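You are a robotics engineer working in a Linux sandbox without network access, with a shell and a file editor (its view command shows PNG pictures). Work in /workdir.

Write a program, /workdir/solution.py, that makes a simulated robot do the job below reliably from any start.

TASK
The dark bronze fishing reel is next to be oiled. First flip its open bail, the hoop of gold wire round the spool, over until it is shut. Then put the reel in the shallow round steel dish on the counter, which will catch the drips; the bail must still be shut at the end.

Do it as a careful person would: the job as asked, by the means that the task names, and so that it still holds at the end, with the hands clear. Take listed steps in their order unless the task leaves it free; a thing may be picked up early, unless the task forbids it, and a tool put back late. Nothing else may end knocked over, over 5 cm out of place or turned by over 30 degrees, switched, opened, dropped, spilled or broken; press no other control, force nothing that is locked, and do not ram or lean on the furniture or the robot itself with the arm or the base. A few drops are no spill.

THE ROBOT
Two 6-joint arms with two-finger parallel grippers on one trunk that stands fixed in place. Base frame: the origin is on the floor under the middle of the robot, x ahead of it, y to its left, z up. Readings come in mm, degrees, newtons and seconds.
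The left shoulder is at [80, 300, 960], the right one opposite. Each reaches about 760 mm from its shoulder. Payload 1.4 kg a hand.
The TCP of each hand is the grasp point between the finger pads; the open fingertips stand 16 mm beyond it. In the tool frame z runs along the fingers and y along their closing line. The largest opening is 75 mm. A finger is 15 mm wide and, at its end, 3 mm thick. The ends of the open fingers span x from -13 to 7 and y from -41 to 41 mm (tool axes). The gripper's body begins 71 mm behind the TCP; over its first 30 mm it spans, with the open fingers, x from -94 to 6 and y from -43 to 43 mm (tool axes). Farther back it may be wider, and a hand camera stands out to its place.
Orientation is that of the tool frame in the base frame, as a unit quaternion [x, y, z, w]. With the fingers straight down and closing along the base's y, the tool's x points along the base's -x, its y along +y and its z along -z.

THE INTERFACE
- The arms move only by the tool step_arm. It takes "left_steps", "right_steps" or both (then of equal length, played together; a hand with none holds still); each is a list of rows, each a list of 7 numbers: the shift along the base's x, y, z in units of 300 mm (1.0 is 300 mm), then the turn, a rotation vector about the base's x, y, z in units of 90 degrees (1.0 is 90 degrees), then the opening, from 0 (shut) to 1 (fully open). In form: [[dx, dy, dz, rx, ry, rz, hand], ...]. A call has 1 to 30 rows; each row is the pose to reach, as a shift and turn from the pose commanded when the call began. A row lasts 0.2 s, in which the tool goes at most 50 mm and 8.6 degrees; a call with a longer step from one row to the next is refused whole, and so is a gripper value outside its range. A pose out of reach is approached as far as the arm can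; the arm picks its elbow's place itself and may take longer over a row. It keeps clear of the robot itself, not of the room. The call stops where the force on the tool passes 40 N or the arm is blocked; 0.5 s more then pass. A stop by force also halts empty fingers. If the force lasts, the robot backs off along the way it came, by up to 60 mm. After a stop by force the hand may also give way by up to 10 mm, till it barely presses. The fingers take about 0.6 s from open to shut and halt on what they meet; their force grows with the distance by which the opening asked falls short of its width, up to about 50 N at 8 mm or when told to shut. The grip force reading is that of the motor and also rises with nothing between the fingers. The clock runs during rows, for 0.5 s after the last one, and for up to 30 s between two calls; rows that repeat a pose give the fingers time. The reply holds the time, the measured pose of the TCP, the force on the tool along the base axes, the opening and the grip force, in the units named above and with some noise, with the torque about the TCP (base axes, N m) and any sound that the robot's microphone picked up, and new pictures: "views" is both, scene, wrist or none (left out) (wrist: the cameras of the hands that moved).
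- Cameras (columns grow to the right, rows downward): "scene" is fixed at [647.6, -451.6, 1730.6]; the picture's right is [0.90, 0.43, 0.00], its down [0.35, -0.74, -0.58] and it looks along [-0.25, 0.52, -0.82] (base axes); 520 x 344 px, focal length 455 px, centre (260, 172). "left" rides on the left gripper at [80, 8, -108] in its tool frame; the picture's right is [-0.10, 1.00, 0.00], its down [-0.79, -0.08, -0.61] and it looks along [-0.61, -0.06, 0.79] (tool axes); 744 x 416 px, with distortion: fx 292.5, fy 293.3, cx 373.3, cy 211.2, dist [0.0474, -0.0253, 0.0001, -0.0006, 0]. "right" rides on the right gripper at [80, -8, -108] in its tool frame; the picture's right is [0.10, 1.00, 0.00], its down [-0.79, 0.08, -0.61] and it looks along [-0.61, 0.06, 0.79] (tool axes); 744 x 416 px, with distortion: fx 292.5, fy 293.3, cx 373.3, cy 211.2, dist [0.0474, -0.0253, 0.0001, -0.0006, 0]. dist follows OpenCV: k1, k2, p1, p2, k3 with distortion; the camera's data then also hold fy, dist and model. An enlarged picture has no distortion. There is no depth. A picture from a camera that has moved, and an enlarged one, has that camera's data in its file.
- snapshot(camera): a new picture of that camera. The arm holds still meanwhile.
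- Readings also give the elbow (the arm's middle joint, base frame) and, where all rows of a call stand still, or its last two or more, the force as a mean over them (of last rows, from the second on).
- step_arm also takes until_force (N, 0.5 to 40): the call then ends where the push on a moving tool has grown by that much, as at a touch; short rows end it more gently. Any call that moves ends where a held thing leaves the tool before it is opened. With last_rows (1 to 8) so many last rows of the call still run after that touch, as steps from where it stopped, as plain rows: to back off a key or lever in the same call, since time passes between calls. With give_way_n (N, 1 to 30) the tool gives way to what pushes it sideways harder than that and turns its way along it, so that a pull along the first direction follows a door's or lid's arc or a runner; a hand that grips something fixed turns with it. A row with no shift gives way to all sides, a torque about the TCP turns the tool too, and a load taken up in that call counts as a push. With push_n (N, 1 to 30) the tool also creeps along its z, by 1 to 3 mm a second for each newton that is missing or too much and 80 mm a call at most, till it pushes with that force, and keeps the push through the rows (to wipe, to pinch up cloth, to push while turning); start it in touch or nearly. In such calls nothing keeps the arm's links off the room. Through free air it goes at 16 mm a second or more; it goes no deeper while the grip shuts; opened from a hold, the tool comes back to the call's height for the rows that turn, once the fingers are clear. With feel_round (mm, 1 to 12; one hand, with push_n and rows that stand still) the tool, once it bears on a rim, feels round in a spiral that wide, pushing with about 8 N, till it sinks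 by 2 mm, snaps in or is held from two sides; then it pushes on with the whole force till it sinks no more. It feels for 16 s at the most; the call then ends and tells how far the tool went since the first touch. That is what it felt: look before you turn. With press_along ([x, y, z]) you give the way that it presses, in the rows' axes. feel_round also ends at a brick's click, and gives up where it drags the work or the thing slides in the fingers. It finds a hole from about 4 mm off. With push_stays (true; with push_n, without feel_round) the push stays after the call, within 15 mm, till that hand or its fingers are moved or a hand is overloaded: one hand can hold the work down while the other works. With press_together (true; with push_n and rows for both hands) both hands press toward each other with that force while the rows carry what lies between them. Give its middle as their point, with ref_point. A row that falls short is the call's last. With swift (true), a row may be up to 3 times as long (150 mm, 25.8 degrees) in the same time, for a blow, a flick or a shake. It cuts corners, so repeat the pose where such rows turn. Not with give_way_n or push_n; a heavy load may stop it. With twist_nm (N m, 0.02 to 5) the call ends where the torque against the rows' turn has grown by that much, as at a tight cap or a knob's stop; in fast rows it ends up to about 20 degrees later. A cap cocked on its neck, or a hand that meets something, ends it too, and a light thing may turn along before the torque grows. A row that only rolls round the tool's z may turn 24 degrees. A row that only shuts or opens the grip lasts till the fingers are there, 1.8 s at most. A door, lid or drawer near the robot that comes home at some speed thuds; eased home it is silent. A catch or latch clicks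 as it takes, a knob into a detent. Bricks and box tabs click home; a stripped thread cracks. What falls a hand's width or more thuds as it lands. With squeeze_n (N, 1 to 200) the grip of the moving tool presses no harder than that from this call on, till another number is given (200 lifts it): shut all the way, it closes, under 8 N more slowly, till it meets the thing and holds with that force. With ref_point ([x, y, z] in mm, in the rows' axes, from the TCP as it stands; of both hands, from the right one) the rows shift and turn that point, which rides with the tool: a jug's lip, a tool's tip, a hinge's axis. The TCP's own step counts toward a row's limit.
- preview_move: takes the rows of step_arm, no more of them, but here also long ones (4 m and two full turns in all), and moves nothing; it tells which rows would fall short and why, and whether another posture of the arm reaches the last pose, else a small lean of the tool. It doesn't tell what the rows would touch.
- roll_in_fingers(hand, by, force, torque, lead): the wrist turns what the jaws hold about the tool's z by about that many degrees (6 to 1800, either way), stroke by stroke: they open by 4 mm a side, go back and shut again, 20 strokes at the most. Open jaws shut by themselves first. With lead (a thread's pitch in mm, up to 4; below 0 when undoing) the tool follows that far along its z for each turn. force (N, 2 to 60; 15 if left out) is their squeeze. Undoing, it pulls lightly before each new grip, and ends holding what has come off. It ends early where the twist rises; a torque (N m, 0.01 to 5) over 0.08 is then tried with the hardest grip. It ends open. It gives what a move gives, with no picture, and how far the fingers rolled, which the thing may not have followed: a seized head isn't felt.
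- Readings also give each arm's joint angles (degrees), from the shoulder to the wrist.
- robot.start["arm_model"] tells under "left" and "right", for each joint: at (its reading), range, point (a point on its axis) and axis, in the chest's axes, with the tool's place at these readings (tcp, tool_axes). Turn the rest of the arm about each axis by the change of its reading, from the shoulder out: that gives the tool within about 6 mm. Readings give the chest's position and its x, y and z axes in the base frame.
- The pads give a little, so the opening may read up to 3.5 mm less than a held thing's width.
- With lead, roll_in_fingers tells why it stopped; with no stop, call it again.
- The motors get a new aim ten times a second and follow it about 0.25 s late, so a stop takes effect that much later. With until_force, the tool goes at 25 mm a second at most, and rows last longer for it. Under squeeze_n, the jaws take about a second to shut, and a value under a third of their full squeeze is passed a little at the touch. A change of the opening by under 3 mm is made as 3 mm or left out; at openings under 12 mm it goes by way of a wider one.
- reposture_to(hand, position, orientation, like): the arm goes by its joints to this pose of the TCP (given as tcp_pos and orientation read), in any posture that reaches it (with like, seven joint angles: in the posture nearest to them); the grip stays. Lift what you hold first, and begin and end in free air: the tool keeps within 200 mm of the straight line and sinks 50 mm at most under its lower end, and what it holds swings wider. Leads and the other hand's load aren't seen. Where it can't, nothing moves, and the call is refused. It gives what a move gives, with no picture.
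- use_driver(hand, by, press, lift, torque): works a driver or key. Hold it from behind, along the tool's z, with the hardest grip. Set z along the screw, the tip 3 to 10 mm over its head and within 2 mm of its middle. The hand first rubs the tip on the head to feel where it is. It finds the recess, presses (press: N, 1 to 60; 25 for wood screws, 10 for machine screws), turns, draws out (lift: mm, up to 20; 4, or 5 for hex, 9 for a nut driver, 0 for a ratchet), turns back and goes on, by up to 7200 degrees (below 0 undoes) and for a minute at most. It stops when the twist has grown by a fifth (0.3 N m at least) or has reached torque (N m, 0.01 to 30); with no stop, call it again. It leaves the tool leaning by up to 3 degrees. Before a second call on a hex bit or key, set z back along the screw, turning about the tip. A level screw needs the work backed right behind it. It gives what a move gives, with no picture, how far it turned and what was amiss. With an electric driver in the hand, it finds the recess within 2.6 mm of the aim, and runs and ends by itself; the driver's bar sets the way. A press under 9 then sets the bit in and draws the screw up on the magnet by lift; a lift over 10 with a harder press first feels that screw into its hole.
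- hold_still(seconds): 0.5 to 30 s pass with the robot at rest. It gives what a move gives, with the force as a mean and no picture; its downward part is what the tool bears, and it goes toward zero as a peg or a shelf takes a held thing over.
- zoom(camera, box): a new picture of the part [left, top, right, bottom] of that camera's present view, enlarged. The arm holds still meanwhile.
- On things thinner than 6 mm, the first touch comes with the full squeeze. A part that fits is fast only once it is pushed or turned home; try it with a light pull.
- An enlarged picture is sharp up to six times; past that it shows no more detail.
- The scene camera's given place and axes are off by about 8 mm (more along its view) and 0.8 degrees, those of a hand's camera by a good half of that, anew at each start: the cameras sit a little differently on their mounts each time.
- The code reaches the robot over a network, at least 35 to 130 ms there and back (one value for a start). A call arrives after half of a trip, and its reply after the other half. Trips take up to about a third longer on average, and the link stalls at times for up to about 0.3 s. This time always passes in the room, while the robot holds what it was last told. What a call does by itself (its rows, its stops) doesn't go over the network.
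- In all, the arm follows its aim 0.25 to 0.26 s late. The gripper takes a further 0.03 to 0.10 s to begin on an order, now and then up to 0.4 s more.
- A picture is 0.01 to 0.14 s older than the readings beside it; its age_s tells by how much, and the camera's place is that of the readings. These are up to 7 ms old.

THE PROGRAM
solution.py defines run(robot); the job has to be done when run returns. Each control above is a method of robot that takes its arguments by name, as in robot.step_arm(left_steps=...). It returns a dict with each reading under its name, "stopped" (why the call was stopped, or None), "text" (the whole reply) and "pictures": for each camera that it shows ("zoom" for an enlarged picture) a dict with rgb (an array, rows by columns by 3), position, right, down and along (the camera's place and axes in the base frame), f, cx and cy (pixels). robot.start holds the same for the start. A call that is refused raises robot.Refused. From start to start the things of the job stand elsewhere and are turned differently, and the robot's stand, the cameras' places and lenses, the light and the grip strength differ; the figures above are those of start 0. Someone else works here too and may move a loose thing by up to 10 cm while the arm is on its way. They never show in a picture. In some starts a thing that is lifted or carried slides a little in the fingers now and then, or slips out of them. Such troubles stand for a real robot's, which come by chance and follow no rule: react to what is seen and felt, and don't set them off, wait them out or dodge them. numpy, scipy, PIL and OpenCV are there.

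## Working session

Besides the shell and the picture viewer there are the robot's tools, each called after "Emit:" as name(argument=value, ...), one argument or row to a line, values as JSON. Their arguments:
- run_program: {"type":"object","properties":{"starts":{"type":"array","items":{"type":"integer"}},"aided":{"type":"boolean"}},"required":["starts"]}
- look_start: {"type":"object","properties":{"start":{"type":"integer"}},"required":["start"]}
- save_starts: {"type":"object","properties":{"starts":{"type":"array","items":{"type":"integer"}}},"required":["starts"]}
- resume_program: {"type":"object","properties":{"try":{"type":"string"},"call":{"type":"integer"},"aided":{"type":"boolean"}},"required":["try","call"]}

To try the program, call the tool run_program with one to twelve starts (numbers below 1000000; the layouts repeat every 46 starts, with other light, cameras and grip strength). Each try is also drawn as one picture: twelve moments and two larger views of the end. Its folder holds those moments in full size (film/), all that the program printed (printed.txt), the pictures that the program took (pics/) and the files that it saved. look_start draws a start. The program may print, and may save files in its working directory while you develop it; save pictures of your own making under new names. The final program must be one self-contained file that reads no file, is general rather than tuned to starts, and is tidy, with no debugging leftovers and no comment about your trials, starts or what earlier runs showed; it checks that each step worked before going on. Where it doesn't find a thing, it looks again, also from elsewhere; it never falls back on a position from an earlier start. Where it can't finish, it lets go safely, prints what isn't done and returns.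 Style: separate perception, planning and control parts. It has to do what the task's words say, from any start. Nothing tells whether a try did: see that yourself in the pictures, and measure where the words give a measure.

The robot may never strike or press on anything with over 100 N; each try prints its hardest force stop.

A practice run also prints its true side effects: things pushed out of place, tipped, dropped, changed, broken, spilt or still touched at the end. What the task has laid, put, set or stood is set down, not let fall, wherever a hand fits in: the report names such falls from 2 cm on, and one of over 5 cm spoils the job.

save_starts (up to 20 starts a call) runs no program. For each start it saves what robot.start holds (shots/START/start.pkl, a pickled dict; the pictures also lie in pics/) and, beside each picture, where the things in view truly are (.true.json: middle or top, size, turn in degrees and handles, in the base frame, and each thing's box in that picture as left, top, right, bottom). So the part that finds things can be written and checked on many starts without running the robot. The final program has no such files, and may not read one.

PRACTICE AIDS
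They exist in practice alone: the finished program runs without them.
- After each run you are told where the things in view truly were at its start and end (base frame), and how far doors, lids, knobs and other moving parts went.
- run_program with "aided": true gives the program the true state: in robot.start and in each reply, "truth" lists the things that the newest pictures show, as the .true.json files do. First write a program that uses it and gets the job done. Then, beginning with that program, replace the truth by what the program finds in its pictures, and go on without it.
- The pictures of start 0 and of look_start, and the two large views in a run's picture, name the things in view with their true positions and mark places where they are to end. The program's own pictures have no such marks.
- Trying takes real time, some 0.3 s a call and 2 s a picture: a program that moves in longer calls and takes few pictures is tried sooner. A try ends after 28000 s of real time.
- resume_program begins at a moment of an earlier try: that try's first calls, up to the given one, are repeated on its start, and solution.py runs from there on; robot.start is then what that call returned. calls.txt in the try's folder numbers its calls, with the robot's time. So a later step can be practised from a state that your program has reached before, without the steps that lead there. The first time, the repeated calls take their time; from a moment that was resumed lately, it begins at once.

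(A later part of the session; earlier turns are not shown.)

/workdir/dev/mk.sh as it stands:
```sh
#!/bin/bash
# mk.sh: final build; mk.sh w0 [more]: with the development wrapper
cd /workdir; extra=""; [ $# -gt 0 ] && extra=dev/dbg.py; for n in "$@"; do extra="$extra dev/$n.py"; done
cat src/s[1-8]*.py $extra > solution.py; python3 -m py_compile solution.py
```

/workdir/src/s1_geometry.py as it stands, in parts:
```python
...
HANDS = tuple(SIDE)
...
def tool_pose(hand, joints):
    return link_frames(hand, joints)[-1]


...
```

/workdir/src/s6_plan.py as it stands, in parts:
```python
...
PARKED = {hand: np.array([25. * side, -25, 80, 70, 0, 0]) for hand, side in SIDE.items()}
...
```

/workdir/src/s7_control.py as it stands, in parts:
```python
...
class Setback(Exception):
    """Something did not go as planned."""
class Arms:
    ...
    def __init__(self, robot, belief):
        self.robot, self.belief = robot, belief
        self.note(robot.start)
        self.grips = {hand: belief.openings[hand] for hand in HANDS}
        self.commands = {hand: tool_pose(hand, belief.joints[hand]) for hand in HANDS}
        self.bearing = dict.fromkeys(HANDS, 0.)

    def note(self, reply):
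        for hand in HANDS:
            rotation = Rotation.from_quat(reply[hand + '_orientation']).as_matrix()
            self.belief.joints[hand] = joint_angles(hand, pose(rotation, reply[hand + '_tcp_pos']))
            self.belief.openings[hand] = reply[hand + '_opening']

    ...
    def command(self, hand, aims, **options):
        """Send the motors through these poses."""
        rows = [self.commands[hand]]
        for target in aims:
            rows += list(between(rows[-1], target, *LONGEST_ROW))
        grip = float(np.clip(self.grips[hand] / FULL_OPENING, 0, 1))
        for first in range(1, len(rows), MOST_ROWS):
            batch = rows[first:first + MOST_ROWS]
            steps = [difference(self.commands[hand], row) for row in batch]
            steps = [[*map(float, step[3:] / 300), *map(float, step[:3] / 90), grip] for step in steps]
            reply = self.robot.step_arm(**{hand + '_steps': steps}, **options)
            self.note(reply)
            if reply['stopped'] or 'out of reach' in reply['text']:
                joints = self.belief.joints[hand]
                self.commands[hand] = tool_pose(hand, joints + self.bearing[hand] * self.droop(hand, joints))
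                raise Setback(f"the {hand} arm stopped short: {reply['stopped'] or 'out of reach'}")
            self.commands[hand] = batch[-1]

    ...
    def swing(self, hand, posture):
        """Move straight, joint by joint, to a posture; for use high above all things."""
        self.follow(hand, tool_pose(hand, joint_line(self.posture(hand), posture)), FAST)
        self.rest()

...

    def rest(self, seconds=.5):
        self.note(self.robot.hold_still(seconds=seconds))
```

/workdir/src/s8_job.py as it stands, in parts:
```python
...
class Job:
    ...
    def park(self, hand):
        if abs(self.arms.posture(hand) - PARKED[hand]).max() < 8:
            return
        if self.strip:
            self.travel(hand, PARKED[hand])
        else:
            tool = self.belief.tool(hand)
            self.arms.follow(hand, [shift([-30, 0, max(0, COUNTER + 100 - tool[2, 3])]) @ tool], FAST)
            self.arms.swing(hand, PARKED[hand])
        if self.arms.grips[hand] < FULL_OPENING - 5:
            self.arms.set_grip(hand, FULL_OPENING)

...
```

Emit:
run_program(
  starts=[30],
  aided=true,
)

```text
start 30: the program ran to its end; ended at 73 s after 44 calls; force stops 0; side effects: none; picture: runs/019_start30/film.png
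truly, at the start (base frame, mm): bronze reel bail middle [513.0, 180.0, 987.0], turned to 118.0 degrees (shut 0.0, open 118.0); bronze reel middle [561.0, 125.0, 949.0], turned -4.0 degrees; parts dish middle [535.0, -68.0, 911.0], turned -173.0 degrees; bronze reel grip middle [473.0, 169.0, 917.0], turned to 1.9 degrees (shut 0.0, open 360.0); bronze reel crank middle [528.0, 166.0, 917.0], turned to -0.3 degrees (shut 0.0, open 360.0); bronze reel spool middle [535.0, 159.0, 980.0], turned -4.0 degrees; bronze reel rotor middle [551.0, 163.0, 960.0], turned to -1.7 degrees (shut 0.0, open 360.0); bronze reel drag knob middle [517.0, 155.0, 1002.0], turned -4.0 degrees
truly, at the end (base frame, mm): bronze reel bail middle [513.0, 180.0, 987.0], turned to 118.0 degrees (shut 0.0, open 118.0); bronze reel middle [561.0, 125.0, 949.0], turned -4.0 degrees; parts dish middle [535.0, -68.0, 911.0], turned -173.0 degrees; bronze reel drag knob middle [517.0, 155.0, 1002.0], turned -4.0 degrees; bronze reel spool middle [535.0, 159.0, 980.0], turned -4.0 degrees; bronze reel grip middle [473.0, 169.0, 917.0], turned to 1.9 degrees (shut 0.0, open 360.0); bronze reel rotor middle [551.0, 163.0, 960.0], turned to -1.7 degrees (shut 0.0, open 360.0)
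truly, parts that move: bronze reel bail turns from 0 (shut) to 118 (open) degrees: 118 at the start, 118 to 118 on the way, 118 at the end; bronze reel grip turns from 0 (shut) to 360 (open) degrees: 1.9 at the start, 1.9 to 1.9 on the way, 1.9 at the end; bronze reel crank turns from 0 (shut) to 360 (open) degrees: -0.3 at the start, -0.3 to -0.3 on the way, -0.3 at the end; bronze reel rotor turns from 0 (shut) to 360 (open) degrees: -1.7 at the start, -1.7 to -1.7 on the way, -1.7 at the end
start offset [0.06, -0.11, 0.21, -0.31, 0.11, -0.01] lag [0.25, 0.48, 0.11, 0.16, 0.53, 0.38]
the right arm stopped short: stopped in row 9 (right hand): the force on the tool changed by as much as was asked; the commanded pose now lies on the row's line, as far along as the tool got [ 447.7 -330.4  915.4]
t: 31.3
left_tcp_pos: [283.7, 405.3, 1218.5]
left_orientation: [-0.191, 0.858, 0.103, 0.465]
left_force: [0.6, -0.7, -0.7]
left_ft_torque: [-0.03, 0.04, 0.02]
left_opening: 75.0
left_gripper_force: 0.1
left_joint angles: [-25.4, -26.1, 0.0, 81.2, 68.1, 89.7, -0.2]
left_elbow: [-27.0, 259.0, 1196.8]

until_force offset [0.03, 0.48, 0.06, 0.03, 0.55, 0.15] lag [0.2, 0.59, 0.26, 0.43, 0.36, 0.2]
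47.9 [-0.   0.  -0.1  0.  -0.  -0. ] t: 47.9
left_tcp_pos: [283.7, 405.3, 1218.5]
left_orientation: [-0.191, 0.858, 0.103, 0.465]
left_force: [0.2, -0.4, -0.2]
left_ft_torque: [0.03, -0.01, 0.01]
left_opening: 75.0
left_gripper_force: 0.
reposture offset [-0.18, 0.01, 0.05, -0.07, -0.16, -0.32] lag [0.2, 0.79, -0.16, 0.64, 0.37, 0.18]
the right arm stopped short: out of reach
reach offset [0.1, 0.68, -0.81, 0.58, 0.34, 0.06] lag [0.09, 0.6, 0.06, 0.33, 0.22, 0.16]
```

```bash
cd /workdir; python3 - <<'E'
s=open('src/s7_control.py').read()
s=s.replace('''        self.bearing = dict.fromkeys(HANDS, 0.)
''','''        self.bearing = dict.fromkeys(HANDS, 0.)
        self.adrift = set()  # hands whose commanded pose is only roughly known since a stop
''')
s=s.replace('''                raise Setback(f"the {hand} arm''','''                self.adrift.add(hand)
                raise Setback(f"the {hand} arm''')
s=s.replace('''    def rest(self''','''    def take_bearings(self, hand):
        """After a stop, make the commanded pose known again; for use in free air."""
        if hand in self.adrift:
            self.adrift.remove(hand)
            now = self.robot.hold_still(seconds=.5)
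            self.note(now)
            self.robot.reposture_to(hand=hand, position=now[hand + '_tcp_pos'], orientation=now[hand + '_orientation'],
                                    like=now[hand + '_joint angles'])
            self.commands[hand] = tool_pose(hand, self.belief.joints[hand])

    def rest(self''')
open('src/s7_control.py','w').write(s)
s=open('src/s8_job.py').read()
s=s.replace('''            self.arms.swing(hand, PARKED[hand])
        if self.arms.grips''','''            self.arms.swing(hand, PARKED[hand])
        self.arms.take_bearings(hand)
        if self.arms.grips''')
open('src/s8_job.py','w').write(s)
E
dev/mk.sh w0
```

```text
(no output)
```

Emit:
run_program(
  starts=[5,0,44,20],
  aided=true,
)

```text
start 5: the program ran to its end; ended at 212 s after 100 calls; force stops 0; side effects: none; picture: runs/020_start5/film.png
truly, at the start (base frame, mm): bronze reel bail middle [619.0, 208.0, 986.0], turned to 118.0 degrees (shut 0.0, open 118.0); bronze reel middle [565.0, 257.0, 949.0], turned -177.0 degrees; parts dish middle [497.0, -113.0, 911.0], turned -122.0 degrees; bronze reel rotor middle [580.0, 220.0, 960.0], turned to -2.8 degrees (shut 0.0, open 360.0); bronze reel crank middle [603.0, 220.0, 917.0], turned to -0.5 degrees (shut 0.0, open 360.0); bronze reel spool middle [595.0, 226.0, 980.0], turned -177.0 degrees; bronze reel drag knob middle [613.0, 232.0, 1002.0], turned -177.0 degrees; bronze reel grip middle [657.0, 223.0, 917.0], turned to 1.9 degrees (shut 0.0, open 360.0)
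truly, at the end (base frame, mm): bronze reel bail middle [525.0, -103.0, 1003.0], turned to -0.0 degrees (shut 0.0, open 118.0); bronze reel middle [471.0, -110.0, 951.0], turned -108.0 degrees; parts dish middle [497.0, -113.0, 911.0], turned -122.0 degrees
truly, parts that move: bronze reel bail turns from 0 (shut) to 118 (open) degrees: 118 at the start, -0 to 118 on the way, -0 at the end; bronze reel rotor turns from 0 (shut) to 360 (open) degrees: -2.8 at the start, -3.6 to -2.8 on the way, -3.3 at the end; bronze reel crank turns from 0 (shut) to 360 (open) degrees: -0.5 at the start, -0.7 to -0.5 on the way, -0.6 at the end; bronze reel grip turns from 0 (shut) to 360 (open) degrees: 1.9 at the start, 1.2 to 7.1 on the way, 4.4 at the end; bronze reel anti-reverse switch turns from -22 (shut) to 22 (open) degrees: -22 at the start, -22 to -22 on the way, -22 at the end; small silver reel rotor turns from 0 (shut) to 360 (open) degrees: -0 at the start, -0 to -0 on the way, -0 at the end; small silver reel grip turns from 0 (shut) to 360 (open) degrees: 0 at the start, 0 to 0 on the way, 0 at the end; small silver reel bail turns from 0 (shut) to 118 (open) degrees: -0 at the start, -0 to -0 on the way, -0 at the end
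Done: the bail is shut and the reel lies in the dish.
Tl(132,15) Fl(52,8) Ll(61,37) calls 100 t 212 cpu 77 fails 0

start 0: the program ran to its end; ended at 223 s after 101 calls; force stops 0; side effects: none; picture: runs/020_start0/film.png
truly, at the start (base frame, mm): bronze reel bail middle [572.0, -12.0, 987.0], turned to 118.0 degrees (shut 0.0, open 118.0); bronze reel middle [568.0, 61.0, 949.0], turned 137.0 degrees; parts dish middle [553.0, -107.0, 911.0], turned 4.0 degrees; bronze reel rotor middle [553.0, 25.0, 960.0], turned to -1.8 degrees (shut 0.0, open 360.0); bronze reel crank middle [569.0, 8.0, 917.0], turned to -0.3 degrees (shut 0.0, open 360.0); bronze reel spool middle [567.0, 18.0, 980.0], turned 137.0 degrees; bronze reel grip middle [609.0, -29.0, 917.0], turned to 2.0 degrees (shut 0.0, open 360.0); bronze reel drag knob middle [584.0, 10.0, 1002.0], turned 137.0 degrees
truly, at the end (base frame, mm): bronze reel bail middle [522.0, -118.0, 1004.0], turned to -0.0 degrees (shut 0.0, open 118.0); bronze reel middle [574.0, -114.0, 951.0], turned 71.0 degrees; parts dish middle [553.0, -107.0, 911.0], turned 4.0 degrees; bronze reel drag knob middle [537.0, -153.0, 1004.0], turned 71.0 degrees; bronze reel grip middle [510.0, -188.0, 917.0], turned to 23.0 degrees (shut 0.0, open 360.0); bronze reel spool middle [536.0, -133.0, 982.0], turned 71.0 degrees
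truly, parts that move: bronze reel bail turns from 0 (shut) to 118 (open) degrees: 118 at the start, -0 to 118 on the way, -0 at the end; bronze reel rotor turns from 0 (shut) to 360 (open) degrees: -1.8 at the start, -1.8 to 5.7 on the way, 2.1 at the end; bronze reel crank turns from 0 (shut) to 360 (open) degrees: -0.3 at the start, -0.3 to 1.1 on the way, 0.4 at the end; bronze reel grip turns from 0 (shut) to 360 (open) degrees: 2 at the start, 2 to 23.1 on the way, 23 at the end; bronze reel anti-reverse switch turns from -22 (shut) to 22 (open) degrees: -22 at the start, -22 to -22 on the way, -22 at the end; medium silver reel rotor turns from 0 (shut) to 360 (open) degrees: -0 at the start, -0 to -0 on the way, -0 at the end; large silver reel bail turns from 0 (shut) to 118 (open) degrees: -0 at the start, -0 to -0 on the way, -0 at the end; small silver reel rotor turns from 0 (shut) to 360 (open) degrees: -0 at the start, -0 to -0 on the way, -0 at the end
Done: the bail is shut and the reel lies in the dish.
Sr(-97,25) Fr(-53,3) Lr(-64,40) calls 101 t 222 cpu 82 fails 1

start 44: the program ran to its end; ended at 202 s after 112 calls; force stops 0; side effects: none; picture: runs/020_start44/film.png
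truly, at the start (base frame, mm): bronze reel bail middle [658.0, 68.0, 986.0], turned to 118.0 degrees (shut 0.0, open 118.0); bronze reel middle [666.0, 140.0, 949.0], turned 127.0 degrees; parts dish middle [554.0, -44.0, 911.0], turned 25.0 degrees; bronze reel anti-reverse switch middle [613.0, 102.0, 944.0], turned to -22.0 degrees (shut -22.0, open 22.0); bronze reel rotor middle [645.0, 108.0, 960.0], turned to -2.8 degrees (shut 0.0, open 360.0); bronze reel spool middle [658.0, 98.0, 980.0], turned 127.0 degrees; bronze reel drag knob middle [673.0, 87.0, 1002.0], turned 127.0 degrees; bronze reel crank middle [658.0, 89.0, 917.0], turned to -0.5 degrees (shut 0.0, open 360.0)
truly, at the end (base frame, mm): bronze reel bail middle [532.0, -70.0, 1003.0], turned to -0.0 degrees (shut 0.0, open 118.0); bronze reel middle [576.0, -38.0, 951.0], turned 101.0 degrees; parts dish middle [554.0, -44.0, 911.0], turned 25.0 degrees
truly, parts that move: bronze reel bail turns from 0 (shut) to 118 (open) degrees: 118 at the start, -0 to 118 on the way, -0 at the end; bronze reel anti-reverse switch turns from -22 (shut) to 22 (open) degrees: -22 at the start, -22 to -22 on the way, -22 at the end; bronze reel rotor turns from 0 (shut) to 360 (open) degrees: -2.8 at the start, -3.6 to -2.8 on the way, -3.5 at the end; bronze reel crank turns from 0 (shut) to 360 (open) degrees: -0.5 at the start, -0.7 to -0.5 on the way, -0.7 at the end; bronze reel grip turns from 0 (shut) to 360 (open) degrees: 1.7 at the start, 1.1 to 2.6 on the way, 2.6 at the end; medium silver reel rotor turns from 0 (shut) to 360 (open) degrees: -0 at the start, -0 to -0 on the way, -0 at the end; medium silver reel bail turns from 0 (shut) to 118 (open) degrees: -0 at the start, -0 to -0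 on the way, -0 at the end; small silver reel rotor turns from 0 (shut) to 360 (open) degrees: -0 at the start, -0 to -0 on the way, -0 at the end
Done: the bail is shut and the reel lies in the dish.
Tl(179,17) Fr(-50,1) Lr(-64,40) calls 112 t 202 cpu 64 fails 5

start 20: the program ran to its end; ended at 163 s after 75 calls; force stops 0; side effects: none; picture: runs/020_start20/film.png
truly, at the start (base frame, mm): bronze reel bail middle [626.0, 129.0, 987.0], turned to 118.0 degrees (shut 0.0, open 118.0); bronze reel middle [690.0, 164.0, 949.0], turned 73.0 degrees; parts dish middle [581.0, -216.0, 911.0], turned -61.0 degrees; bronze reel rotor middle [650.0, 162.0, 960.0], turned to -1.7 degrees (shut 0.0, open 360.0); bronze reel spool middle [650.0, 146.0, 980.0], turned 73.0 degrees; bronze reel drag knob middle [650.0, 127.0, 1002.0], turned 73.0 degrees
truly, at the end (base frame, mm): bronze reel bail middle [557.0, -191.0, 1003.0], turned to -0.0 degrees (shut 0.0, open 118.0); bronze reel middle [581.0, -240.0, 951.0], turned 1.0 degrees; parts dish middle [580.0, -215.0, 911.0], turned -60.0 degrees; bronze reel drag knob middle [531.0, -219.0, 1003.0], turned 1.0 degrees; bronze reel spool middle [549.0, -211.0, 982.0], turned 1.0 degrees; bronze reel grip middle [489.0, -206.0, 917.0], turned to 20.7 degrees (shut 0.0, open 360.0); bronze reel rotor middle [565.0, -205.0, 963.0], turned to -3.5 degrees (shut 0.0, open 360.0)
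truly, parts that move: bronze reel bail turns from 0 (shut) to 118 (open) degrees: 118 at the start, -0 to 118 on the way, -0 at the end; bronze reel rotor turns from 0 (shut) to 360 (open) degrees: -1.7 at the start, -3.5 to -1.7 on the way, -3.5 at the end; bronze reel anti-reverse switch turns from -22 (shut) to 22 (open) degrees: -22 at the start, -22 to -22 on the way, -22 at the end; bronze reel crank turns from 0 (shut) to 360 (open) degrees: -0.3 at the start, -0.7 to -0.3 on the way, -0.7 at the end; bronze reel grip turns from 0 (shut) to 360 (open) degrees: 1.9 at the start, 1.9 to 20.7 on the way, 20.7 at the end; small silver reel rotor turns from 0 (shut) to 360 (open) degrees: -0 at the start, -0 to -0 on the way, -0 at the end; small silver reel bail turns from 0 (shut) to 118 (open) degrees: -0 at the start, -0 to -0 on the way, -0 at the end; small silver reel crank turns from 0 (shut) to 360 (open) degrees: -0 at the start, -0 to -0 on the way, -0 at the end
Done: the bail is shut and the reel lies in the dish.
Fl(-72,12) Ll(-64,18) calls 75 t 162 cpu 53 fails 0
```

```bash
cd /workdir; cut -c1-150 runs/020_start44/notes.txt | grep -v "inspect\|choose\|survey\|back_out"; grep -h FAIL runs/020_start0/notes.txt
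```

```text
c6 t12 find scene reel
   #0 c8 scene reel 0.61 1054 ok bail 118 0 d [  0.1  -0.3   7.8  -5.6 -14.6   0. ] 
c8 t12 find scene dish
   #1 c10 scene dish 0.69 640 ok  d [ 0.   0.   0.  -0.4 -2.8  0.1] err [  7.6 -15.9   0.1]
   #2 c14 left left 0.64 249 ok  d  
   #3 c15 left reel 0.67 950 ok bail 118 0 d [ 0.2  0.3  0.2 -2.   6.   0. ] err [  0.1  -0.   -0.5   7.8 -10.9  -0. ] 118.0 -2.8
c15 t51 pick_up Tl(179,17)
   #4 c19 left reel 0.61 931 ok  d [ 0.5  0.2 -0.7 -0.5  4.6 -0.1] err [ 0.7  0.2 -1.2  7.3 -6.2 -0.2] 118.0 -2.8
c27 t70 deliver 
   #5 c29 left reel 0.52 803 ok  d [ 0.4  0.8 -0.3 -0.7 -1.2  0.8] err [ 1.1  0.4 -1.6  6.5 -7.8  2.9] 118.0 -3.1
   #6 c33 left reel 0.53 803 ok  d [ 0.4 -0.8  0.3  0.9 -0.8 -0. ] err [ 1.4 -0.7 -1.4  9.7 -4.3  1.4] 118.0 -3.5
c34 t84 set_down [419.6 100.  957. ]
   #7 c45 scene reel 0.59 944 ok bail 118 0 d [ 0.2 -0.1  1.  -0.3  0.5  0.2] err [ 0.3 -0.4 -0.8  8.3 -3.5  0.2] 118.0 -3.5
   #8 c46 scene dish 0.66 639 ok  d [ 0.   0.  -0.   0.1 -0.2  0. ] err [ 4.9 -6.8  0.1]
   #9 c49 right right 0.87 237 ok  d  
   #10 c50 right reel 0.62 1003 ok bail 118 0 d [ 0.1 -0.1  0.  -2.4 -3.2  0. ] err [ 0.3 -0.4 -1.   5.9 -6.8  0.2] 118.0 -3.5
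c50 t109 flip Fr(-50,1)
   #11 c53 right right 0.79 252 ok  d  
   #12 c54 right reel 0.67 976 ok bail 118 0 d [ 0.1 -0.1 -0.2  0.8  1.2 -0.1] err [ 0.5 -0.5 -1.1  6.6 -5.6  0.1] 118.0 -3.5
   #13 c64 scene reel 0.61 988 ok bail 0 0 d [-0.5  0.2  0.4 -0.3 -0.2  0.1] err [-0.  -0.5 -0.5  6.3 -5.8  0.2] -0.0 -3.3
   #14 c65 scene dish 0.66 638 ok  d [ 0. -0.  0. -0. -0.  0.] err [ 3.4 -8.6  0.1]
   #15 c68 right dish 0.56 640 ok  d [ 0.  -0.1 -0.  -0.9  0.8 -0. ] err [ 2.5 -7.9  0. ]
   #16 c71 right reel 0.64 1018 ok bail 0 0 d [ 0.3 -0.1 -0.4 -1.   2.2  0.5] err [ 0.3 -0.3 -1.1  5.5 -3.5  0.7] -0.0 -3.3
c71 t148 pick_up Lr(-64,40)
   #17 c74 right reel 0.64 1025 ok bail 0 0 d [ 0.1 -0.1  0.1 -0.1  0.1 -0.1] err [ 0.4 -0.5 -1.   5.4 -3.4  0.6] -0.0 -3.3
c79 t158 deliver 
   #19 c81 right reel 0.57 947 ok bail 0 0 d [ 0.2 -0.4 -0.  -0.3  0.2 -0.3] err [ 0.6 -1.1 -1.   6.2 -3.2  2.4] -0.0 -3.5
   #20 c84 right dish 0.20 143 FAIL  d [0. 0. 0. 0. 0. 0.] err [-0.2 -7.7 -0.1]
   #21 c85 scene dish 0.00 0 FAIL  d [0. 0. 0. 0. 0. 0.] err [-0.2 -7.7 -0.1]
c85 t168 find right dish
   #22 c86 right dish 0.06 490 FAIL  d [0. 0. 0. 0. 0. 0.] err [-0.2 -7.7 -0.1]
   #23 c88 scene dish 0.00 0 FAIL  d [0. 0. 0. 0. 0. 0.] err [-0.2 -7.7 -0.1]
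c88 t168 find scene dish
   #24 c89 scene dish 0.00 0 FAIL  d [0. 0. 0. 0. 0. 0.] err [-0.2 -7.7 -0.1]
   #25 c93 left left 0.87 244 ok  d  
   #26 c94 left dish 0.59 516 ok  d [-0.1  0.  -0.   0.2 -0.3  0. ] err [-0. -8. -0.]
   #27 c98 right reel 0.60 963 ok bail 0 0 d [ 0.2 -0.3 -0.   0.2  0.3  0. ] err [ 0.6 -1.  -0.9  4.8 -8.7  0.4] -0.0 -3.5
c99 t185 set_down [545.3 -65.1 961. ]
   #28 c111 scene reel 0.57 1039 ok bail 0 0 d [ 0.1  0.2 -1.1 -1.7  0.8 -0.4] 
   #29 c112 scene dish 0.54 384 ok  d [ 0.   0.   0.   1.3  0.1 -0. ] err [ 1.5 -8.1 -0. ]
   #4 c18 right right 0.56 242 FAIL  d  
```

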